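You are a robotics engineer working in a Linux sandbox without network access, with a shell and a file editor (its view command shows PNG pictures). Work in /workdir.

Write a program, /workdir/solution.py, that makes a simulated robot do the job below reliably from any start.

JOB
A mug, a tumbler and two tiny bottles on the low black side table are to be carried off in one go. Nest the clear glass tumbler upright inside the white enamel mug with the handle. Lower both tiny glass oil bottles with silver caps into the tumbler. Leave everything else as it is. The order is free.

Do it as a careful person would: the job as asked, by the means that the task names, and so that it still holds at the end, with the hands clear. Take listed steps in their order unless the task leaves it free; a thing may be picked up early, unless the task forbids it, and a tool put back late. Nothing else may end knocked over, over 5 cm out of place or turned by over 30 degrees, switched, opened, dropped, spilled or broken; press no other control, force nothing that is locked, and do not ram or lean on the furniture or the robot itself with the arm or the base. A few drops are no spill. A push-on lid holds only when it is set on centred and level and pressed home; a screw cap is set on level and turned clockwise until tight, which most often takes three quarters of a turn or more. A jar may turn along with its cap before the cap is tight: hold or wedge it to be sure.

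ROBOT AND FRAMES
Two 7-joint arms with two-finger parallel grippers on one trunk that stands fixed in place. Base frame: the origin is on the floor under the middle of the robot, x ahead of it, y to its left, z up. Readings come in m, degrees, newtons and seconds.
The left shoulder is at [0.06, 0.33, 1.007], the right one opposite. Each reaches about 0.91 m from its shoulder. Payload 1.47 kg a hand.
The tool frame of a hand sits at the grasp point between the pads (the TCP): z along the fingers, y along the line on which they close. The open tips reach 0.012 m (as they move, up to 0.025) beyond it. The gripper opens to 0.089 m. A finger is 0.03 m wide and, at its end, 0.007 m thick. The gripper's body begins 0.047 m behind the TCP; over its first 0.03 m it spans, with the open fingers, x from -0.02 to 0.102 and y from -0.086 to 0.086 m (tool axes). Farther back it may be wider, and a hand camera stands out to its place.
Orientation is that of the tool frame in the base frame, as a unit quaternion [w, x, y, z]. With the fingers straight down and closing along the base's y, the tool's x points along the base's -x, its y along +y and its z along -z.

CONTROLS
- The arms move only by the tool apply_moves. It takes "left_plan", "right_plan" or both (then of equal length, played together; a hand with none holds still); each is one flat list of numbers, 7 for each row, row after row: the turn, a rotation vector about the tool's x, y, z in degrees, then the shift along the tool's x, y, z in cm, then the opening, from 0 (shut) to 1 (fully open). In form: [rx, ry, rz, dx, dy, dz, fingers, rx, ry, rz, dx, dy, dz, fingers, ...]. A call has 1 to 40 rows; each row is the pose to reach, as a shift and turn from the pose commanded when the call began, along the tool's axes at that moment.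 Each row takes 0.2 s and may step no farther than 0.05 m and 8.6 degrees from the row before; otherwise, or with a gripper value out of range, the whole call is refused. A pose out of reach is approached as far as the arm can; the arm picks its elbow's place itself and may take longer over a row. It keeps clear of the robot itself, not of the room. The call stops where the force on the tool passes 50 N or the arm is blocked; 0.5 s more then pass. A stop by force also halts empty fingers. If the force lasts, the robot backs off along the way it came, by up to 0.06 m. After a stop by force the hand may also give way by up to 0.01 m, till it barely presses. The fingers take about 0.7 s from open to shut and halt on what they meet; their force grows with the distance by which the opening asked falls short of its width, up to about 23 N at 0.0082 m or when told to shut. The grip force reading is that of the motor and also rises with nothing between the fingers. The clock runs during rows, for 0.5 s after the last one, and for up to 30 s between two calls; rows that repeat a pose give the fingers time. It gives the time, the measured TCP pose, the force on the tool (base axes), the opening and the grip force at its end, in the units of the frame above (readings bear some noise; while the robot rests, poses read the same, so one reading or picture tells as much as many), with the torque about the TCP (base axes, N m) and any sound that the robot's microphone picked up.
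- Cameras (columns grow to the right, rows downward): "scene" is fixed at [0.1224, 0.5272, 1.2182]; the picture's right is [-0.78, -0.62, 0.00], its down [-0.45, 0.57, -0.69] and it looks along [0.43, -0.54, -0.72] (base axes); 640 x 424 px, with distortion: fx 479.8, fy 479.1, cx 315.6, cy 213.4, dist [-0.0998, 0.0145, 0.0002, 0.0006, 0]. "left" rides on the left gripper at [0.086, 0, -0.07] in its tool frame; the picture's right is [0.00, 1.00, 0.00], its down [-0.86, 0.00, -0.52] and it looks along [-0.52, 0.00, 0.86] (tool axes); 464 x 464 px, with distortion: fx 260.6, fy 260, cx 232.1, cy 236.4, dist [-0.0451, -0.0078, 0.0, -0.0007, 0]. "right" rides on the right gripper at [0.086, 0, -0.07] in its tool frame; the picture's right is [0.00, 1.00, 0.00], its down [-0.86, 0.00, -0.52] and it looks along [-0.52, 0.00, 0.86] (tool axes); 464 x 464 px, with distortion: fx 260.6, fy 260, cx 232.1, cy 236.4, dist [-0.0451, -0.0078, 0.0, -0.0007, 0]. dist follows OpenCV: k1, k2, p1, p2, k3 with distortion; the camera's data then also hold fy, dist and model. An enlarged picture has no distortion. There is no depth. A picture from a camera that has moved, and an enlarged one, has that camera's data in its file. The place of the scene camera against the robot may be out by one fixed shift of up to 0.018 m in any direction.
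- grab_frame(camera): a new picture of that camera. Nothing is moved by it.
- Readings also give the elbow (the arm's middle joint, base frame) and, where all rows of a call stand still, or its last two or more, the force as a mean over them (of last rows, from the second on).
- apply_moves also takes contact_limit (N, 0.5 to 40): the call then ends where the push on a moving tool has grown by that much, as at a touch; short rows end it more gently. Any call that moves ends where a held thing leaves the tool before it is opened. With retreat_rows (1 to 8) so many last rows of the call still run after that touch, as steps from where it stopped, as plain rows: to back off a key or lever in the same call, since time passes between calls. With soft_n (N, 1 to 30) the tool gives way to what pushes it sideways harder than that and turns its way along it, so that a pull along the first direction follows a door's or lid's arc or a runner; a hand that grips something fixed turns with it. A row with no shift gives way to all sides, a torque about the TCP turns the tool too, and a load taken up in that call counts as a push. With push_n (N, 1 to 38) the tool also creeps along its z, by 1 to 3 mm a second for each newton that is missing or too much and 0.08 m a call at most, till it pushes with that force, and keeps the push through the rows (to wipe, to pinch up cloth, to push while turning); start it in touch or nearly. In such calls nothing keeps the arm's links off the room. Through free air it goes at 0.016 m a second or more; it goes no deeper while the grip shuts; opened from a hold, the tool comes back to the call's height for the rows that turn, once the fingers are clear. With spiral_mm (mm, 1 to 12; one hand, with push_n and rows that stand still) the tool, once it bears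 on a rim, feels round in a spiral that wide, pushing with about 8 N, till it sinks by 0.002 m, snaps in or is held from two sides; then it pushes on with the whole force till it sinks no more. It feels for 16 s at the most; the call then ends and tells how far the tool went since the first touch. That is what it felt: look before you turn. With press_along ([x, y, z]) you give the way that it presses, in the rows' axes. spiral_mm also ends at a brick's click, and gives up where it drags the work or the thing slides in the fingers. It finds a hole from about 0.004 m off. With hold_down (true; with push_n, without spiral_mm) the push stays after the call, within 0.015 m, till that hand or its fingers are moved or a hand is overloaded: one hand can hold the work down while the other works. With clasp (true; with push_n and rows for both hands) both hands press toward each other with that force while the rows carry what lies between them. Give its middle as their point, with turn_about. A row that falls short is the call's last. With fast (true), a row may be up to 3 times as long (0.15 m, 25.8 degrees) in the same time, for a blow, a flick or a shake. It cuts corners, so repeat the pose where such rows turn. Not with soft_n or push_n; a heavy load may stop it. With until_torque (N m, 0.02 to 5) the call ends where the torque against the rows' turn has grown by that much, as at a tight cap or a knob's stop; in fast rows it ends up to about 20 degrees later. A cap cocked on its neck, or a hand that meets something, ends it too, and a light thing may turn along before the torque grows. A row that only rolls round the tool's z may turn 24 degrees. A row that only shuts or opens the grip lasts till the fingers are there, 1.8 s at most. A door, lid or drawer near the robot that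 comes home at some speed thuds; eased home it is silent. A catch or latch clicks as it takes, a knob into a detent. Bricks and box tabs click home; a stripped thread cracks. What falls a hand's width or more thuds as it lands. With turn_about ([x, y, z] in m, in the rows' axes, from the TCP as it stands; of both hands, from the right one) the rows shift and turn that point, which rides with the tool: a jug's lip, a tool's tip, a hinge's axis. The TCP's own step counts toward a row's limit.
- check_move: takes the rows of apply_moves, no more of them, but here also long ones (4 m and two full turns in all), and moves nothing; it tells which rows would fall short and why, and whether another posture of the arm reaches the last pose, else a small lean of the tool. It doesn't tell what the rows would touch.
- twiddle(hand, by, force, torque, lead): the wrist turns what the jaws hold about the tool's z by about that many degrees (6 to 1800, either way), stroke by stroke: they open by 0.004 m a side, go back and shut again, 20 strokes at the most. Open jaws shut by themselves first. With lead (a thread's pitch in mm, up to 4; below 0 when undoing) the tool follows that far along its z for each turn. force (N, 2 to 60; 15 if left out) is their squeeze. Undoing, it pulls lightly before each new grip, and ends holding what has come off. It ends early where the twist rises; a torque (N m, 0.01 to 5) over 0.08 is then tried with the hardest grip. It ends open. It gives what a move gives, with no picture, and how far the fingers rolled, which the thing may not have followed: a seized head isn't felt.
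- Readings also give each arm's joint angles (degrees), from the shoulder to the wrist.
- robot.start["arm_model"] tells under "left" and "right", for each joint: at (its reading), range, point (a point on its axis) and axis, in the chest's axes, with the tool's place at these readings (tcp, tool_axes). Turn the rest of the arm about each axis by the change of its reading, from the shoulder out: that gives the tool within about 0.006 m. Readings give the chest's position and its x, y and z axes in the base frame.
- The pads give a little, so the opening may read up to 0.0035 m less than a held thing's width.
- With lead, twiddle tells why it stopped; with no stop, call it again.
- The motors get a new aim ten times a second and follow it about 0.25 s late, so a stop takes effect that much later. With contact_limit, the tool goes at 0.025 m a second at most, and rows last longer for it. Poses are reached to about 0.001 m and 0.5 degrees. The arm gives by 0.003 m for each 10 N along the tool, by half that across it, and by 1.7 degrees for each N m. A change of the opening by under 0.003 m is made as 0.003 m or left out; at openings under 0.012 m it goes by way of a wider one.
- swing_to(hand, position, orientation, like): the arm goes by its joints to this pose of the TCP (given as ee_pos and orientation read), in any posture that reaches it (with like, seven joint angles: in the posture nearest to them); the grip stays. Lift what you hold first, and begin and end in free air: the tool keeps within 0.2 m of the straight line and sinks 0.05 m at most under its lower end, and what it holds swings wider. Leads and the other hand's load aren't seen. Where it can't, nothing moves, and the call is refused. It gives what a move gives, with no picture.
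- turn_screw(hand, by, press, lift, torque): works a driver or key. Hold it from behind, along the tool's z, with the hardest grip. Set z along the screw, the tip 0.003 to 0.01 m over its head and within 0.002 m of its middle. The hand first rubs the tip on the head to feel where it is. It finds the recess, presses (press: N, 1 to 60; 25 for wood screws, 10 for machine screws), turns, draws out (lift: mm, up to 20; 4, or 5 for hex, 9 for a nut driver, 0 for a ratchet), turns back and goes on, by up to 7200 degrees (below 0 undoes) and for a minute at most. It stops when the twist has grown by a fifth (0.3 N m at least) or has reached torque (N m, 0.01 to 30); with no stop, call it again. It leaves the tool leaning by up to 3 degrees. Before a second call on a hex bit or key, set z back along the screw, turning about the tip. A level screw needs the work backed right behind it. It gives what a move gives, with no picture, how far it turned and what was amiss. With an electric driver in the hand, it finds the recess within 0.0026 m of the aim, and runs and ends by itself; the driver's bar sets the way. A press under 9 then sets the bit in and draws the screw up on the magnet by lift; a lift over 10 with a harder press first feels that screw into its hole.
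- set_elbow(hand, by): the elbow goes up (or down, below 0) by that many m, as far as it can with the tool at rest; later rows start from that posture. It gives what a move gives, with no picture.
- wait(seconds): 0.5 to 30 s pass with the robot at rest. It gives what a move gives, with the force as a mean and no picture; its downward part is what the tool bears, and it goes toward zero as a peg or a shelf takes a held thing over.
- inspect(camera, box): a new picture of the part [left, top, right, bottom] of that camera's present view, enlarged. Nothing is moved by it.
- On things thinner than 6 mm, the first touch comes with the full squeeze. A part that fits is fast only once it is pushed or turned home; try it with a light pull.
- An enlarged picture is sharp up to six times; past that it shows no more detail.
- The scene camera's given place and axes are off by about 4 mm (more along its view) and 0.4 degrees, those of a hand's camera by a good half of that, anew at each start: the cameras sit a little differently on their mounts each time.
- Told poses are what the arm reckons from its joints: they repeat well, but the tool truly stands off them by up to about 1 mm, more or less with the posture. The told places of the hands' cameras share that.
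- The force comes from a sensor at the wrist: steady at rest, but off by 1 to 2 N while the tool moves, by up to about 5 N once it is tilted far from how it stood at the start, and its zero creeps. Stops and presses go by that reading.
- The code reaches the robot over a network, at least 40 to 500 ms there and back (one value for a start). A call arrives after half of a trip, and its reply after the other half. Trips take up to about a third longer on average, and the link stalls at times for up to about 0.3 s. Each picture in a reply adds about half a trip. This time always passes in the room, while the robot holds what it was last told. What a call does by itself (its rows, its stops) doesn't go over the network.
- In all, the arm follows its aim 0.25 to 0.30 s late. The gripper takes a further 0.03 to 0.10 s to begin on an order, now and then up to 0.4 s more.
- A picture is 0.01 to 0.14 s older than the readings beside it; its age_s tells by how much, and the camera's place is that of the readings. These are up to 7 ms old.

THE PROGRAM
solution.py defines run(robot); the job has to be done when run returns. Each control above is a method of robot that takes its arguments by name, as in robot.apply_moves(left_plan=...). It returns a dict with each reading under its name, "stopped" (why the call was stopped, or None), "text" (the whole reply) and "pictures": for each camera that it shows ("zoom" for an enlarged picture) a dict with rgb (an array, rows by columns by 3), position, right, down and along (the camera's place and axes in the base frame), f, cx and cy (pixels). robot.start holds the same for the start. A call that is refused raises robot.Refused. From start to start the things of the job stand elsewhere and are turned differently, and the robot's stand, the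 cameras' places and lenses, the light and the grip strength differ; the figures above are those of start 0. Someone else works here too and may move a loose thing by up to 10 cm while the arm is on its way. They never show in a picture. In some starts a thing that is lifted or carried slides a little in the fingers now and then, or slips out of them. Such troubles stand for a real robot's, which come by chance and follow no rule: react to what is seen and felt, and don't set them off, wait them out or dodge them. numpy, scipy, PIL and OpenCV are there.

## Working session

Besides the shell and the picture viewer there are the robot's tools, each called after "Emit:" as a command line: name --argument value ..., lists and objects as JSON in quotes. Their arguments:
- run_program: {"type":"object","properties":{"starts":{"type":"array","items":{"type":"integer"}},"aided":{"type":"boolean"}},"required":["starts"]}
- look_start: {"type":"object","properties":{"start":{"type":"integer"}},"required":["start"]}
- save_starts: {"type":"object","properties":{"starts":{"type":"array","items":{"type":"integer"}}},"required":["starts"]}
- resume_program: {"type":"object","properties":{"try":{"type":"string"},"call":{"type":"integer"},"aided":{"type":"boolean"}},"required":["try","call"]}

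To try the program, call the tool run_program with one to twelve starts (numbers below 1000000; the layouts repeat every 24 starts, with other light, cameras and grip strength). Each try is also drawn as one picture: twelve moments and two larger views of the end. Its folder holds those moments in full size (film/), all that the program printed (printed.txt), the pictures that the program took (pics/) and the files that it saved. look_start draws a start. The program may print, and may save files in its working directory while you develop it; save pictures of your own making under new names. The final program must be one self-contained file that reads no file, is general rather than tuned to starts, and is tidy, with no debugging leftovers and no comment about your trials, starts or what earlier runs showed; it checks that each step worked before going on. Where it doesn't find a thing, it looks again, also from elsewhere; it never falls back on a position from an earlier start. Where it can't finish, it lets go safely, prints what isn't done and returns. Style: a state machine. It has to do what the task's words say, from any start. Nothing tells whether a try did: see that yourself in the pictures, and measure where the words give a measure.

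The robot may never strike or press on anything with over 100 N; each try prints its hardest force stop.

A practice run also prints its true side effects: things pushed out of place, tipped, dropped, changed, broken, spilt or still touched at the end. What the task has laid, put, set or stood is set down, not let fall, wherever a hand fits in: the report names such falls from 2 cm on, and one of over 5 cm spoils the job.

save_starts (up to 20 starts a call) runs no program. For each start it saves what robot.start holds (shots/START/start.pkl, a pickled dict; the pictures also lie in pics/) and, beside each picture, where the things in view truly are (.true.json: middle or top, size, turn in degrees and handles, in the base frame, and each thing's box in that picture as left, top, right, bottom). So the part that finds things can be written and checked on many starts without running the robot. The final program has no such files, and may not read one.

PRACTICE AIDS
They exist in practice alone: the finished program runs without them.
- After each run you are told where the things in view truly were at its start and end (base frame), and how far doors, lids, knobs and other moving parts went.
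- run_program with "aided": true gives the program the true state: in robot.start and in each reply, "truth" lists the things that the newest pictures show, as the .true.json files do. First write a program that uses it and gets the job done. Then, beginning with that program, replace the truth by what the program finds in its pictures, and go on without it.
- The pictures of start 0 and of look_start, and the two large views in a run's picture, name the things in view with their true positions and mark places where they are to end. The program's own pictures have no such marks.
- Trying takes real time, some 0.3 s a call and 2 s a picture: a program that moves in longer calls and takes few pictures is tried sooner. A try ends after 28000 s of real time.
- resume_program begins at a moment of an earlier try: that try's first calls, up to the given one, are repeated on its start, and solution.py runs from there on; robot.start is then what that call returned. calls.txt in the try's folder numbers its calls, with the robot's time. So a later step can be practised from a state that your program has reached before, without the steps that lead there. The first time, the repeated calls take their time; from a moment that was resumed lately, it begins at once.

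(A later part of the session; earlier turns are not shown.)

```bash
cd /workdir; cat src/h_hand* src/i_plan*; cat dev/wrap/z_dev.py dev/wrap/zz_force.py dev/build.py
```

```text
# ---------------------------------------------------------------- moving one hand

CREEP_STEP = 0.0007
LIGHT_TOUCH = 0.6       # newtons


class Hand:
    """One arm with its gripper and camera: the latest readings and the plain moves."""

    def __init__(self, name, robot, readings):
        self.name, self.robot, self.readings = name, robot, readings
        chest = Pose(np.array(readings["chest position"]), np.array(readings["chest axes"]).T)
        self.arm = Arm(readings["arm_model"][name], chest)
        self.asked = self.opening
        picture, tool = readings["pictures"][name], self.pose
        axes = Rotation.from_matrix(np.stack([picture[axis] for axis in ("right", "down", "along")], 1)).as_matrix()
        self.camera = Pose(tool.to_local(picture["position"]), tool.R.T @ axes)     # in the tool's frame
        self.first_view = View(picture, self)
        self.load = None

    @property
    def pose(self):
        quaternion = np.roll(self.readings[self.name + "_orientation"], -1)
        return Pose(np.array(self.readings[self.name + "_ee_pos"]), Rotation.from_quat(quaternion).as_matrix())

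    @property
    def joints(self):
        return np.radians(self.readings[self.name + "_joint angles"])

    @property
    def opening(self):
        return self.readings[self.name + "_opening"]

    def call(self, control, **arguments):
        try:
            reply = control(**arguments)
        except self.robot.Refused as refusal:
            raise Trouble(f"the robot refused a move: {refusal}") from None
        self.readings.update(reply)
        return reply

    def follow(self, poses, **limits):
        """Play the poses as rows. Returns why the robot stopped short, or None."""
        fingers = float(np.clip(self.asked / FULL_OPEN, 0, 1))
        for first in range(0, len(poses), 40):
            here, rows = self.pose, []
            for pose in poses[first:first + 40]:
                spin = Rotation.from_matrix(here.R.T @ pose.R).as_rotvec(degrees=True)
                rows += [*spin.tolist(), *(100 * here.to_local(pose.p)).tolist(), fingers]
            stopped = self.call(self.robot.apply_moves, **{self.name + "_plan": rows}, **limits)["stopped"]
            if self.load and ("left the tool" in (stopped or "") or self.opening < self.load.opening - 0.004):
                lost, self.load = self.load, None
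                raise Trouble(f"the {lost.thing.name} slipped out of the fingers")
            if stopped:
                return stopped
        return None

    def travel(self, poses):
        """Go through poses in free air."""
        stopped = self.follow(poses)
        if stopped:
            raise Trouble(f"the {self.name} hand was stopped: {stopped}")

    def move(self, goal, step=0.02):
        self.travel(poses_between(self.pose, goal, step, 7))

    def settle(self, goal):
        """Go to a pose and take out what is left of the error."""
        for _ in range(3):
            self.move(goal)
            if np.linalg.norm(self.pose.p - goal.p) < 0.0005:
                break

    def feel(self, goal, step, newtons):
        """Go straight toward a pose until something is touched; tells whether it was. A moving
        tool reads stray forces, so a stop only counts if it comes again at the same place."""
        stops = []
        while self.follow(poses_between(self.pose, goal, step, 2), contact_limit=newtons):
            if any(np.linalg.norm(self.pose.p - stop) < 0.002 for stop in stops):
                return True
            stops.append(self.pose.p)
        return False

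    def weigh(self, sink=0.0):
        """Sink a little, stand still and tell the mean upward force on the tool."""
        self.travel([self.pose.shifted(-sink * UP)] * 3)
        return self.readings[self.name + "_mean force"][2]

    def creep(self, lowest, free):
        """Sink in tiny steps to a height, or to the lightest touch; tells whether there was one.
        `free` is what the tool weighs in the air."""
        for _ in range(round((self.pose.p[2] - lowest) / CREEP_STEP)):
            if self.weigh(CREEP_STEP) > free + LIGHT_TOUCH:
                return True
        return False

    def swing(self, joints):
        goal = self.arm.pose(joints)
        stopped = self.call(self.robot.swing_to, hand=self.name, position=goal.p.tolist(),
                            orientation=np.roll(Rotation.from_matrix(goal.R).as_quat(), 1).tolist(),
                            like=np.degrees(joints).tolist())["stopped"]
        if stopped:
            raise Trouble(f"the {self.name} arm was stopped: {stopped}")

    def set_fingers(self, opening):
        if abs(opening - self.asked) > 0.001:
            self.asked = opening
            self.travel([self.pose] * 2)

    def wide_view(self):
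        return View(self.call(self.robot.grab_frame, camera=self.name)["pictures"][self.name], self)

    def close_view(self, point, half):
        """An enlarged picture of what lies within `half` of a point."""
        lens, local = self.first_view, self.pose.carrying(self.camera).to_local(point)
        size = np.array(lens.light.shape[::-1])
        reach = np.clip(half * lens.focal[0] * np.linalg.norm(local) / local[2] ** 2, size[0] / 12, size.min() / 2)
        middle = np.clip(lens.project(local), reach, size - reach)
        box = np.concatenate([middle - reach, middle + reach]).round().astype(int).tolist()
        return View(self.call(self.robot.inspect, camera=self.name, box=box)["pictures"]["zoom"], self)


# ---------------------------------------------------------------- planning

class Planner:
    """Finds postures and ways for a hand that keep clear of the room and of the other arm.
    A `shape` is the list of spheres on the tool; `ignore` names things that it may touch."""

    def __init__(self, room):
        self.room = room
        self.random = np.random.default_rng(0)

    def gaps(self, hand, joints, shape, ignore=(), other=None):
        """For each posture, the least distance to the room and, if it is given, to the other arm."""
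        centres, radii = hand.arm.spheres(joints, shape)
        distance = self.room.distance(centres, ignore)
        if other:
            theirs, sizes = other.arm.spheres(other.joints[None], hand_spheres(other.opening))
            for centre, size in zip(theirs[0][sizes > 0.011], sizes[sizes > 0.011]):
                distance = np.minimum(distance, np.linalg.norm(centres - centre, axis=-1) - size - 0.03)
        return (distance - radii).min(1)

    def postures(self, hand, p, R, shape, ignore=(), swivel=0.0):
        """Elbow-up postures for the poses p, R with the third joint at `swivel`, and their gaps
        (-inf where a pose is out of reach)."""
        arm = hand.arm
        seeds = np.tile([0.0, 1.0, swivel, 1.9, 0, 0.2, 0], (len(p), 1))
        now, wanted = (tcp - 0.25 * axes[:, :, 2] - arm.shoulder for tcp, axes in (arm.forward(seeds), (p, R)))
        seeds[:, 0] = (np.arctan2(wanted[:, 1], wanted[:, 0]) - np.arctan2(now[:, 1], now[:, 0])) * arm.axes[0][2]
        spin = Rotation.from_matrix(arm.forward(seeds)[1].transpose(0, 2, 1) @ R).as_quat(canonical=True)
        seeds[:, 6] = 2 * np.arctan2(spin[:, 2], spin[:, 3]) * np.sign(arm.axes[6] @ arm.tool[:, 2])
        joints, reached = arm.solve(p, R, seeds, held=2)
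        gap = np.full(len(p), -np.inf)
        gap[reached] = self.gaps(hand, joints[reached], shape, ignore)
        return joints, gap

    def straight(self, hand, joints, shift, shape, ignore):
        """Shift the tool from each posture. Returns the postures at the end, the least gaps on the
        way and the gaps at the end."""
        p, R = hand.arm.forward(joints)
        least = np.full(len(p), np.inf)
        for share in (1 / 3, 2 / 3, 1):
            joints, reached = hand.arm.solve(p + share * shift, R, joints, held=2)
            last = np.where(reached, self.gaps(hand, joints, shape, ignore), -np.inf)
            least = np.minimum(least, last)
        return joints, least, last

    def ways_out(self, hand, joints, shape, ignore=()):
        """From each posture, the best straight shift into air free enough for a swing. Returns the
        postures at the ends and the least gaps on the ways (-inf where there is none)."""
        ends, gap, merit = joints.copy(), np.full(len(joints), -np.inf), np.full(len(joints), -np.inf)
        for shift in 0.07 * np.vstack([UP, UP + heading(np.arange(0, 360, 45.0))]):
            todo = np.flatnonzero(merit < 1.5 * SWING_GAP)
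            if len(todo):
                there, least, last = self.straight(hand, joints[todo], shift, shape, ignore)
                rating = np.where(last > SWING_GAP, least + 0.1 * last, -np.inf)
                better = rating > merit[todo]
                chosen = todo[better]
                ends[chosen], gap[chosen], merit[chosen] = there[better], least[better], rating[better]
        return ends, gap

    def approaches(self, hand, poses, shape, ignore=(), swivel=0.0):
        """Rate the ways to the poses from free air; each ends along the fingers. Returns their
        merits (-inf where there is none) and the postures in which they begin."""
        p, R = np.array([pose.p for pose in poses]), np.array([pose.R for pose in poses])
        joints, gap = self.postures(hand, p, R, shape, ignore, swivel)
        strain = (np.maximum(hand.arm.stretch(joints) - 0.62, 0) / 5
                  + np.maximum(np.abs(joints[:, [4, 6]]) - np.radians([90, 110]), 0).sum(1) / 100)
        live = np.flatnonzero(gap > LEAST_GAP)
        if len(live):
            behind, near, _ = self.straight(hand, joints[live], -LOOK_BACK * R[live, :, 2], shape, ignore)
            joints[live], far = self.ways_out(hand, behind, shape, ignore)
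            gap[live] = np.minimum(gap[live], np.minimum(near, far))
        return np.where(gap > LEAST_GAP, np.minimum(gap, SWING_GAP) - strain, -np.inf), joints

    def swing_way(self, hand, goal, other):
        """Postures that take the empty hand to `goal` along straight lines in joint space, or None."""
        start, shape = hand.joints, hand_spheres(hand.opening)

        def least_gap(a, b, steps=24):
            joints = (a + (b - a) * np.linspace(0, 1, steps)[:, None, None]).reshape(-1, 7)
            return self.gaps(hand, joints, shape, other=other).reshape(steps, -1).min(0)

        needed = min(SWING_GAP, least_gap(start, goal, 2)[0] - 0.002)
        if least_gap(start, goal)[0] > needed:
            return [goal]
        for spread in (0.15, 0.25, 0.4, 0.4, 0.6, 0.6):
            vias = start + (goal - start) * self.random.random((150, 1))
            vias += spread * self.random.normal(size=vias.shape) * [1, 1, 0.3, 1, 0.3, 0.7, 1]
            vias = np.clip(vias, hand.arm.low + 0.2, hand.arm.high - 0.2)
            roomy = (hand.arm.stretch(vias) < MOST_STRETCH) & (least_gap(vias, vias, 1) > 1.5 * SWING_GAP)
            firsts, seconds = (vias[roomy & (least_gap(end, vias) > needed)] for end in (start, goal))
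            ways = np.array([(start, a, b, goal) for a in firsts for b in seconds])
            if len(ways):
                length = np.linalg.norm(np.diff(ways, axis=1), axis=2).sum(1)
                ways = ways[np.argsort(length)[::1 + len(ways) // 200]]
                clear = ways[least_gap(ways[:, 1], ways[:, 2]) > needed]
                if len(clear):
                    return list(clear[0, 1:])
        return None

    def margins(self, hand, joints, gap):
        """The gaps, but no more than what is left of the arm's reach."""
        return np.minimum(gap, MOST_STRETCH - hand.arm.stretch(joints) + LEAST_GAP)

    def follow(self, hand, joints, poses, shape, ignore):
        """The least margin that the arm keeps on its way from this posture through the poses."""
        way = [joints]
        for pose in poses:
            solved, reached = hand.arm.solve(pose.p[None], pose.R[None], way[-1][None], held=2)
            if not reached[0]:
                return -np.inf
            way.append(solved[0])
        way = np.array(way[1:])
        return self.margins(hand, way, self.gaps(hand, way, shape, ignore)).min()

    def level_way(self, hand, start, joints, goals, merits, shape, ignore):
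        """A way over the table to one of the goals that only shifts level and turns about the
        vertical, so that what is held stays upright. Returns its poses and its least margin."""
        cell, spins = 0.0125, np.arange(-SPINS, SPINS + 1, 15.0)
        table = self.room.table
        ends = table.to_local([pose.p for pose in [start, *goals]])
        xs, ys = (np.arange(ends[0, k] % cell, ends[:, k].max() + 0.05, cell) for k in (0, 1))
        S, X, Y = np.meshgrid(spins, xs[xs > ends[:, 0].min() - 0.05], ys, indexing="ij")
        p = table.to_base(np.column_stack([X.ravel(), Y.ravel(), np.full(X.size, ends[0, 2])]))
        R = Rotation.from_rotvec(S.reshape(-1, 1) * UP, degrees=True).as_matrix() @ start.R
        postures, gap = self.postures(hand, p, R, shape, ignore, joints[2])
        gap = np.minimum(self.margins(hand, postures, gap), self.room.from_edge(p + R @ shape[-1, :3]) - 0.018)

        def node(pose):
            spin = bearing((pose.R @ start.R.T)[:, 0])
            return np.argmin(flat_distance(p, pose.p) + np.abs(S.ravel() - spin))

        first = node(start)
        gap[first] = max(gap[first], LEAST_GAP)
        graph = grid_graph(S.shape, 1 + (0.015 / np.clip(gap, 1e-4, 0.03)) ** 2, gap > 0, postures)
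        cost, before = dijkstra(graph, directed=False, indices=first, return_predecessors=True)
        rating = merits - 2e-5 * cost[[node(goal) for goal in goals]]
        for k in np.argsort(-rating)[:min(4, np.isfinite(rating).sum())]:
            nodes = [node(goals[k])]
            while nodes[0] != first:
                nodes.insert(0, before[nodes[0]])
            track = ndimage.convolve1d(np.column_stack([p[nodes], S.ravel()[nodes]]), [0.15, 0.7, 0.15], axis=0)
            way = [start]
            for pose in [Pose(row[:3], turn(UP, row[3]) @ start.R) for row in track[1:-1]] + [goals[k]]:
                way += poses_between(way[-1], pose, 0.022, 7.6)
            margin = self.follow(hand, joints, way[1:], shape, ignore)
            if margin > 0:
                return way[1:], margin
        return None, -np.inf


def grid_graph(size, toll, free, postures):
    """The graph that joins the free cells of a 3-D grid to neighbours with a like posture."""
    index = np.arange(len(toll)).reshape(size)
    edges = []
    for step in itertools.product((-1, 0, 1), repeat=3):
        if step > (0, 0, 0):
            a, b = (index[tuple(slice(max(-way * d, 0), n - max(way * d, 0)) for d, n in zip(step, size))].ravel()
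                    for way in (1, -1))
            change = np.abs(postures[a] - postures[b]).max(1)
            keep = free[a] & free[b] & (change < 0.6)
            weight = (np.linalg.norm(step) + change) * (toll[a] + toll[b])
            edges.append((weight[keep], a[keep], b[keep]))
    weight, a, b = map(np.concatenate, zip(*edges))
    return coo_matrix((weight, (a, b)), (len(toll), len(toll))).tocsr()




# ---- development only
import pickle
KNOWN, LOG, NOW = {}, [], {}


def _absorb(readings):
    for t in readings.get("truth", []):
        n = t["name"]
        if n == "small oil bottle":
            n = "tall bottle" if max(t["size"]) > 0.03 else "short bottle"
        n = {"enamel mug": "mug", "hand cream tube": "tube", "wire head massager": "massager"}.get(n, n)
        if "foot_top_z" in t and n in ("mug", "tumbler", "tall bottle", "short bottle", "tube", "massager"):
            c = np.array([*t["centre"][:2], t["foot_top_z"][0]])
            if n == "mug":
                c = c - 0.016 * heading(t["yaw"])
            KNOWN[n] = (c, t["tilt"], t["yaw"])
    readings["truth"] = []


def _err(thing):
    if thing.foot is None:
        return f"{thing.name} None"
    if thing.name not in KNOWN:
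        return f"{thing.name} {thing.foot.round(3)}"
    c, tilt, yaw = KNOWN[thing.name]
    return (f"{thing.name} {(1000 * (thing.foot - c)).round().astype(int)}" + (f" tilt {tilt} yaw {yaw}" if 4 < tilt < 175 else "")
            + (f" LYING {bearing(thing.axis):.0f}" if thing.lying else ""))


def _wrap(cls, name, after=None, before=None):
    f = getattr(cls, name)

    def g(self, *a, **k):
        if before:
            before(self, *a)
        r = None
        try:
            r = f(self, *a, **k)
            return r
        finally:
            if after:
                after(self, r, *a)
    g.__name__ = name
    setattr(cls, name, g)


def _note(v, r, picture, hand):
    _absorb(hand.readings)
    LOG.append(dict(kind=NOW.get("state"), thing=NOW.get("thing"), expected=NOW.get("expected"), hand=hand.name, rgb=v.rgb.astype(np.uint8), tool=(v.tool.p, v.tool.R),
                    told=(v.camera.p, v.camera.R), focal=v.focal, centre=v.centre, dist=v.dist, visible=v.visible > 0, known=dict(KNOWN), clock=hand.readings["clock"], loaded=bool(getattr(hand, "load", None))))


def _state(name):
    def before(job, *a):
        NOW.update(state=name, thing=None)
    return before


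_wrap(View, "__init__", _note)
_wrap(Hand, "call", lambda h, r, *a: _absorb(h.readings))
for _n in "orient survey choose check search leave approach grip carry seek seat stand lower recover give_up".split():
    _wrap(Job, _n, before=_state(_n))
_wrap(Job, "choose", lambda j, r: r and r.__name__ == "approach" and print(f"[{j.hand.readings['clock']:.0f}] plan", j.transfer.thing.name, j.transfer.finish.__name__, j.hand.name, round(j.transfer.margin, 4),
      round(bearing(j.transfer.grasp.R[:, 0]) + 45), round(np.degrees(np.arccos(-j.transfer.grasp.R[2, 2]))), np.degrees(j.transfer.posture).round().astype(int)))
_wrap(Job, "let_go", before=lambda j, *a: print("   let go", j.hand.load.thing.name, j.room.table.to_local(j.hand.pose.to_base(j.hand.load.offset)).round(4), "true", j.hand.load.thing.name in KNOWN and j.room.table.to_local(KNOWN[j.hand.load.thing.name][0]).round(4)))
_wrap(Sight, "find_things", lambda s, r, *a: print("   survey", *[_err(t) for t in s.room.things]))
_wrap(Sight, "find_table", lambda s, r, *a: s.room.table and print("   table", s.room.table.p.round(3), round(bearing(s.room.table.R[:, 0]), 1)))
_wrap(Sight, "confirm", lambda s, r, h, t: print("   confirm", r, _err(t), round(NOW["score"], 2)), lambda s, h, t: NOW.update(thing=t.name, expected=t.foot))
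_wrap(Sight, "find_mug_again", lambda s, r, h: print("   mug again", r, _err(s.mug)))
_wrap(Sight, "look_for_lying", lambda s, r, h, b, p, *a: print("   lying?", r, s.room.table.to_local(p).round(3), _err(b), round(NOW["score"], 2)), lambda s, h, b, p, *a: NOW.update(thing=b.name, expected=p))
_wrap(Patch, "best_of", lambda s, r, *a: NOW.update(score=r[0]))
_wrap(Sight, "look_into", lambda s, r, h: print("   into", *[_err(t) for t in s.bottles], r and [b.name for b in r]))
_wrap(Job, "run", lambda j, r: pickle.dump(LOG, open("log.pkl", "wb")))
_TR = []
_wrap(Hand, "weigh", lambda h, r, *a: _TR.append(f"{1000 * h.pose.p[2]:.1f}:{r or 0:.1f}"))


def _crept(h, r, *a):
    if NOW["state"] == "seat":
        t, m = KNOWN.get("tumbler"), KNOWN.get("mug")
        print("   creep", r, "tool yaw", round(bearing(h.pose.R[:, 0])), "foot", round(h.pose.to_base(h.load.offset)[2], 4), t and (t[0][2], (1000 * (t[0] - m[0])[:2]).round(1), t[1], t[2], m[2]), *_TR[:1], "..", *_TR[-4:])
    _TR.clear()


_wrap(Hand, "creep", _crept)
_print = print


def print(*a):
    with open("dev.txt", "a") as f:
        _print(*a, file=f)
    if not str(a[0]).startswith(("   ", "[")) or "TILT" in str(a[-1]):
        _print(*a)


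# ---- forced drops
_follow = Hand.follow
FORCE = {}


def _forced(self, poses, **limits):
    if "rng" not in FORCE:
        FORCE["rng"] = rng = np.random.default_rng(int(self.first_view.rgb.sum()))
        FORCE["plan"] = {n: (rng.choice([0.024, 0.016, 0.016]), rng.choice(["grip", "carry"])) for n in ("tall bottle", "short bottle")}
    plan = self.load and FORCE["plan"].get(self.load.thing.name)
    if plan and NOW["state"] == plan[1] and abs(self.load.opening - plan[0]) < 0.005 and not limits:
        name = self.load.thing.name
        del FORCE["plan"][name]
        k = int(FORCE["rng"].integers(1, len(poses) + 1))
        _follow(self, poses[:k])
        if plan[0] > 0.02:
            _follow(self, poses_between(self.pose, Pose(self.pose.p + 0.015 * UP, self.pose.R @ turn([0, 1, 0], -35)), 0.01, 6))
        print("   forced drop", name, plan, self.pose.p.round(3))
        if plan[0] < 0.02:
            _follow(self, poses_between(self.pose, Pose(self.pose.p, self.pose.R @ turn([0, 1, 0], 14)), 0.01, 6))
        self.load = None
        self.set_fingers(0.033)
        raise Trouble(f"the {name} slipped out of the fingers (forced)")
    return _follow(self, poses, **limits)


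Hand.follow = _forced
import glob,sys,os
files={os.path.basename(f):f for f in glob.glob('/workdir/src/*.py')}
for extra in sys.argv[1:]:
    files[os.path.basename(extra)]=extra
s=''.join(open(files[k]).read() for k in sorted(files))
open('/workdir/solution.py','w').write(s)
print(len(s.splitlines()),'lines')
```

```bash
cd /workdir/runs; for s in 129 134 132; do echo "=== $s"; cat 020_start$s/dev.txt | cut -c1-220; done
```

```text
=== 129
   table [0.266 0.269 0.   ] -45.0
   survey mug [0 0 0] tumbler [2 0 0] tall bottle [-1  1  0] short bottle [-4  2  0] tube [  0   0 -26] massager [-4 -1  0]
[40] plan tumbler seat left 0.0077 115 0 [ 35  54   0  91   0  35 105]
   confirm True tumbler [ 0 -1  0] 0.48
   confirm True mug [0 0 0] 0.47
   creep False tool yaw 115 foot 0.4748 (np.float64(0.475), array([-1.1,  0.5]), 0, -176.0, 134.0) 617.5:-2.6 .. 561.5:-2.6 560.6:-2.6 560.6:-2.6 559.6:-2.5
   let go tumbler [0.0822 0.2569 0.4718] true [0.0818 0.2564 0.472 ]
   confirm True tumbler [ 1  0 -1] 0.37
   confirm True mug [-1  1  0] 0.66
[125] plan tall bottle stand right -0.0004 80 45 [ 22  71   0 105 -14 -41   1]
   confirm True tall bottle [0 2 0] 0.6
   let go tall bottle [0.2262 0.1063 0.45  ] true [0.2268 0.1058 0.45  ]
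   confirm True tall bottle [-1  1  0] 0.4
[171] plan tall bottle lower left 0.012 -45 0 [ 20  41   0 126   0  14 -70]
   confirm True tall bottle [0 0 0] 0.38
   forced drop tall bottle (np.float64(0.016), np.str_('grip')) [0.496 0.172 0.525]
grip: the tall bottle slipped out of the fingers (forced)
   survey mug [-1  0  0] tumbler [ 0 -1 -1] tall bottle [-2 -1  0] short bottle [-2  1  0] tube [  0   5 -26] massager [-4 -1  0]
   confirm True mug [-1  0  0] 0.7
   confirm True tumbler [ 1  0 -1] 0.39
   into tall bottle [-2 -1  0] short bottle [-2  1  0] None
[239] plan tall bottle lower left 0.012 -45 0 [ 13  39   0 129   0  11 -77]
   confirm True tall bottle [ 0 -1  0] 0.37
   confirm True mug [0 0 0] 0.56
   confirm True tumbler [ 0  0 -1] 0.35
   let go tall bottle [0.0647 0.2577 0.4836] true [0.0642 0.2571 0.484 ]
   confirm True mug [0 0 0] 0.72
   confirm True tumbler [ 0  0 -1] 0.49
   into tall bottle [-2  3 -2] short bottle [-2  1  0] None
[288] plan short bottle stand right 0.0096 55 45 [ 64  84 -43 105  -9 -35  68]
   confirm True short bottle [-1  0  0] 0.56
   forced drop short bottle (np.float64(0.024), np.str_('carry')) [ 0.572 -0.001  0.509]
carry: the short bottle slipped out of the fingers (forced)
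   survey mug [-1 -1  0] tumbler [-1 -1 -1] tall bottle [-4  2 -2] short bottle None tube [ -2   3 -26] massager [-2  1  0]
   confirm True mug [0 1 0] 0.7
   confirm True tumbler [0 0 1] 0.43
   lying? True [0.082 0.257 0.484] short bottle [-60 393  39] tilt 90 yaw 150.0 LYING 138 0.4
   into tall bottle [-1  0  0] short bottle [-60 393  39] tilt 90 yaw 150.0 LYING 138 None
The tumbler is nested in the mug and both bottles are in the tumbler.
=== 134
   table [0.3   0.088 0.   ] -45.0
   survey mug [-1  1  0] tumbler [1 2 0] tall bottle [-1  0  0] short bottle [-2  0  0] tube [  0   0 -26] massager [-2  0  0]
[50] plan tumbler seat left 0.012 125 0 [ 51  56 -23  92  32  38  92]
   confirm True tumbler [-1  1  0] 0.38
   confirm True mug [-1  0  0] 0.52
   creep True tool yaw 80 foot 0.4782 (np.float64(0.478), array([-1.5,  1.1]), 0, 164.0, 136.0) 617.5:-2.6 .. 564.9:-2.6 564.1:-2.7 563.2:-2.5 562.9:-1.1
   creep True tool yaw 93 foot 0.4897 (np.float64(0.49), array([-1.1,  0.5]), 0, 177.0, 139.0) 582.0:-2.5 .. 576.3:-2.3 575.5:-2.4 574.5:-2.4 574.4:-0.4
   creep True tool yaw 86 foot 0.4851 (np.float64(0.485), array([-1.1,  0.5]), 1, 171.0, 139.0) 582.0:-2.8 .. 570.9:-2.4 570.1:-2.4 570.1:-2.5 569.8:-0.9
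   creep True tool yaw 74 foot 0.4873 (np.float64(0.487), array([-1.3,  0.3]), 0, 158.0, 140.0) 581.8:-2.3 .. 574.3:-2.4 573.5:-2.2 573.0:-2.1 572.0:-1.9
   creep True tool yaw 80 foot 0.4835 (np.float64(0.483), array([-1.1,  0.5]), 0, 164.0, 139.0) 582.9:-2.2 .. 570.7:-2.3 569.9:-2.2 568.9:-2.1 568.2:-1.9
   let go tumbler [0.0815 0.2581 0.4734] true [0.082  0.2577 0.473 ]
   confirm True tumbler [0 0 0] 0.42
   confirm True mug [-1  2  0] 0.65
[259] plan tall bottle stand right 0.005 80 45 [-23  74  23 109 -28 -31 -29]
   confirm True tall bottle [0 1 0] 0.63
   forced drop tall bottle (np.float64(0.024), np.str_('grip')) [ 0.724 -0.153  0.518]
grip: the tall bottle slipped out of the fingers (forced)
   survey mug [-1  0  0] tumbler [ 0 -1  0] tall bottle None short bottle [-4  1  0] tube [  0  -5 -26] massager [-21 -11   0]
   confirm True mug [-2  2  0] 0.74
   confirm True tumbler [-1  1  2] 0.4
   lying? False [0.081 0.258 0.484] tall bottle None 0.09
   into tall bottle None short bottle [-4  1  0] None
   lying? True [0.474 0.152 0.45 ] tall bottle [2 2 2] tilt 90 yaw -54.0 LYING 39 0.43
choose: no hand can take the short bottle to where it belongs
   survey mug [-1  0  0] tumbler [ 0 -1  0] tall bottle None short bottle [-3  1  0] tube [ -2   6 -26] massager [-21 -11   0]
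   confirm True mug [-1  0  0] 0.76
   confirm True tumbler [0 0 0] 0.5
   lying? False [0.082 0.258 0.482] tall bottle None 0.07
   into tall bottle None short bottle [-3  1  0] None
   lying? True [0.476 0.154 0.45 ] tall bottle [3 2 2] tilt 90 yaw -54.0 LYING 36 0.5
[420] plan tall bottle stand right 0.0041 81 45 [-36  83  43 109   0 -27 -73]
   lying? True [0.476 0.151 0.45 ] tall bottle [4 2 2] tilt 90 yaw -54.0 LYING 36 0.51
   confirm True tall bottle [4 2 2] tilt 90 yaw -54.0 LYING 36 0.51
   let go tall bottle [0.2005 0.13   0.45  ] true [0.2015 0.1255 0.448 ]
   lying? True [0.201 0.13  0.45 ] tall bottle [5 5 2] tilt 90 yaw -39.0 LYING 51 0.67
   confirm True tall bottle [5 5 2] tilt 90 yaw -39.0 LYING 51 0.67
[467] plan short bottle stand right 0.0144 50 45 [ 11  71   0 108   6 -45   0]
   confirm True short bottle [-1  0  0] 0.58
   let go short bottle [0.0497 0.0547 0.451 ] true [0.0501 0.0562 0.45  ]
   confirm True short bottle [-2 -1  0] 0.45
[513] plan short bottle lower left 0.012 135 0 [ 71  44 -23 131  68  17  77]
   confirm True short bottle [-1  0  0] 0.44
   forced drop short bottle (np.float64(0.016), np.str_('grip')) [0.371 0.086 0.553]
grip: the short bottle slipped out of the fingers (forced)
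   survey mug [0 1 0] tumbler [1 0 0] tall bottle None short bottle None tube [ -2   2 -26] massager [-21 -11   0]
   confirm True mug [-1  0  0] 0.78
   confirm True tumbler [ 0 -1  2] 0.51
   lying? False [0.083 0.257 0.484] tall bottle None 0.09
   lying? False [0.083 0.257 0.484] short bottle None 0.25
   into tall bottle None short bottle None None
   lying? True [0.2  0.13 0.45] tall bottle [5 4 2] tilt 90 yaw -39.0 LYING 51 0.62
   lying? False [0.526 0.258 0.45 ] short bottle None 0.28
=== 132
   table [0.229 0.158 0.   ] -45.0
   survey mug [0 1 0] tumbler [ 1 -1  0] tall bottle [-2  0  0] short bottle [1 0 0] tube [ -2   1 -26] massager [ 0 -1  0]
[48] plan tumbler seat left 0.012 125 0 [ 26  39   0 122   0  19 106]
   confirm True tumbler [0 0 0] 0.42
   confirm True mug [-1  2  0] 0.44
   creep False tool yaw 80 foot 0.4749 (np.float64(0.474), array([-1.5,  1.1]), 1, -95.0, 136.0) 619.1:-3.1 .. 562.6:-2.7 561.8:-2.7 561.3:-2.7 560.3:-2.8
   let go tumbler [0.0811 0.259  0.4719] true [0.0802 0.2591 0.471 ]
   confirm True tumbler [ 1 -1  0] 0.39
   confirm True mug [-1  1  0] 0.6
[142] plan tall bottle stand right 0.0072 80 45 [  8  68   0 118 -24 -51  -4]
   confirm True tall bottle [0 0 0] 0.63
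   forced drop tall bottle (np.float64(0.024), np.str_('grip')) [ 0.658 -0.084  0.517]
grip: the tall bottle slipped out of the fingers (forced)
   survey mug [-1  1  0] tumbler [0 0 0] tall bottle None short bottle [-2  1  0] tube [  0  -1 -26] massager [-17 -13   0]
   confirm True mug [0 0 0] 0.68
   confirm True tumbler [0 0 0] 0.44
   lying? False [0.08  0.259 0.482] tall bottle None 0.11
   into tall bottle None short bottle [-2  1  0] None
   lying? True [0.48  0.162 0.45 ] tall bottle [2 3 2] tilt 90 yaw -55.0 LYING 33 0.42
choose: no hand can take the short bottle to where it belongs
   survey mug [0 0 0] tumbler [ 0 -1  0] tall bottle None short bottle [-1  0  0] tube [ -4   8 -26] massager [-17 -13   0]
   confirm True mug [-1 -1  0] 0.67
   confirm True tumbler [-1 -1  0] 0.39
   lying? False [0.081 0.258 0.482] tall bottle None 0.11
   into tall bottle None short bottle [-1  0  0] None
   lying? True [0.48  0.162 0.45 ] tall bottle [3 2 2] tilt 90 yaw -55.0 LYING 33 0.48
choose: no hand can take the short bottle to where it belongs
   survey mug [0 0 0] tumbler [ 0 -1  0] tall bottle None short bottle [0 2 0] tube [ -4   4 -26] massager [-17 -13   0]
   confirm True mug [-1  0  0] 0.66
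   confirm True tumbler [-1 -1  2] 0.4
   lying? False [0.08  0.258 0.484] tall bottle None 0.13
   into tall bottle None short bottle [0 2 0] None
   lying? True [0.482 0.162 0.45 ] tall bottle [5 4 2] tilt 90 yaw -55.0 LYING 36 0.53
choose: no hand can take the short bottle to where it belongs
   survey mug [0 0 0] tumbler [ 0 -1  0] tall bottle None short bottle [0 1 0] tube [  0  -1 -26] massager [-17 -13   0]
   confirm True mug [0 0 0] 0.68
   confirm True tumbler [ 0 -1  0] 0.44
   lying? False [0.081 0.258 0.482] tall bottle None 0.11
   into tall bottle None short bottle [0 1 0] None
   lying? True [0.482 0.164 0.45 ] tall bottle [3 3 2] tilt 90 yaw -55.0 LYING 36 0.46
choose: no hand can take the short bottle to where it belongs
   survey mug [-1  1  0] tumbler [0 0 0] tall bottle None short bottle [-1  0  0] tube [  0  -1 -26] massager [-17 -13   0]
   confirm True mug [ 0 -1  0] 0.71
   confirm True tumbler [ 0 -1  0] 0.41
   lying? False [0.081 0.258 0.482] tall bottle None 0.12
   into tall bottle None short bottle [-1  0  0] None
   lying? True [0.48  0.162 0.45 ] tall bottle [5 3 2] tilt 90 yaw -55.0 LYING 36 0.46
choose: no hand can take the short bottle to where it belongs
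   survey mug [0 0 0] tumbler [ 0 -1  0] tall bottle None short bottle [-1  1  0] tube [ -2   6 -26] massager [-17 -13   0]
   confirm True mug [ 0 -1  0] 0.69
   confirm True tumbler [0 0 0] 0.49
   lying? False [0.081 0.259 0.482] tall bottle None 0.13
   into tall bottle None short bottle [-1  1  0] None
   lying? True [0.48  0.162 0.45 ] tall bottle [4 3 2] tilt 90 yaw -55.0 LYING 36 0.48
choose: no hand can take the short bottle to where it belongs
   survey mug [0 0 0] tumbler [ 0 -1  0] tall bottle None short bottle [-2  1  0] tube [ -2   1 -26] massager [-17 -13   0]
   confirm True mug [0 0 0] 0.68
   confirm True tumbler [-1  0  0] 0.44
   lying? False [0.08  0.258 0.482] tall bottle None 0.13
   into tall bottle None short bottle [-2  1  0] None
   lying? True [0.482 0.16  0.45 ] tall bottle [4 3 2] tilt 90 yaw -55.0 LYING 33 0.45
choose: no hand can take the short bottle to where it belongs
   survey mug [0 0 0] tumbler [ 0 -1  0] tall bottle None short bottle [-2  1  0] tube [  0  -5 -26] massager [-17 -13   0]
   confirm True mug [0 0 0] 0.68
   confirm True tumbler [0 0 0] 0.45
   lying? False [0.081 0.259 0.482] tall bottle None 0.11
   into tall bottle None short bottle [-2  1  0] None
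   lying? True [0.48  0.162 0.45 ] tall bottle [5 2 2] tilt 90 yaw -55.0 LYING 33 0.46
choose: no hand can take the short bottle to where it belongs
   survey mug [-1  1  0] tumbler [0 0 0] tall bottle None short bottle [-1  0  0] tube [  0  -5 -26] massager [-17 -13   0]
   confirm True mug [-2  0  0] 0.67
   confirm True tumbler [-1 -2  2] 0.39
   lying? False [0.081 0.257 0.484] tall bottle None 0.13
   into tall bottle None short bottle [-1  0  0] None
   lying? True [0.48  0.162 0.45 ] tall bottle [4 3 2] tilt 90 yaw -55.0 LYING 36 0.46
choose: no hand can take the short bottle to where it belongs
   survey mug [0 0 0] tumbler [ 0 -1  0] tall bottle None short bottle [-1  1  0] tube [ -4   8 -26] massager [-17 -13   0]
   confirm True mug [0 0 0] 0.69
   confirm True tumbler [ 0 -1  0] 0.48
   lying? False [0.081 0.259 0.482] tall bottle None 0.1
   into tall bottle None short bottle [-1  1  0] None
   lying? True [0.48  0.162 0.45 ] tall bottle [4 3 2] tilt 90 yaw -55.0 LYING 36 0.48
choose: no hand can take the short bottle to where it belongs
   survey mug [0 0 0] tumbler [ 0 -1  0] tall bottle None short bottle [0 1 0] tube [ -2   1 -26] massager [-17 -13   0]
   confirm True mug [0 0 0] 0.69
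   confirm True tumbler [0 0 0] 0.45
   lying? False [0.08  0.259 0.482] tall bottle None 0.1
   into tall bottle None short bottle [0 1 0] None
   lying? True [0.482 0.162 0.45 ] tall bottle [5 3 2] tilt 90 yaw -55.0 LYING 33 0.45
choose: no hand can take the short bottle to where it belongs
   survey mug [0 0 0] tumbler [ 0 -1  0] tall bottle None short bottle [-1  0  0] tube [ -2   1 -26] massager [-17 -13   0]
   confirm True mug [1 0 0] 0.7
   confirm True tumbler [0 0 0] 0.47
   lying? False [0.08  0.259 0.482] tall bottle None 0.11
   into tall bottle None short bottle [-1  0  0] None
   lying? True [0.48  0.162 0.45 ] tall bottle [3 3 2] tilt 90 yaw -55.0 LYING 36 0.45
choose: no hand can take the short bottle to where it belongs
   survey mug [0 0 0] tumbler [ 0 -1  0] tall bottle None short bottle [0 1 0] tube [ -2  -3 -26] massager [-17 -13   0]
   confirm True mug [-1  0  0] 0.71
   confirm True tumbler [ 0 -1  0] 0.41
   lying? False [0.081 0.258 0.482] tall bottle None 0.11
   into tall bottle None short bottle [0 1 0] None
   lying? True [0.482 0.164 0.45 ] tall bottle [6 4 2] tilt 90 yaw -55.0 LYING 36 0.47
choose: no hand can take the short bottle to where it belongs
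Not done: lowering the tall bottle into the tumbler; lowering the short bottle into the tumbler
```

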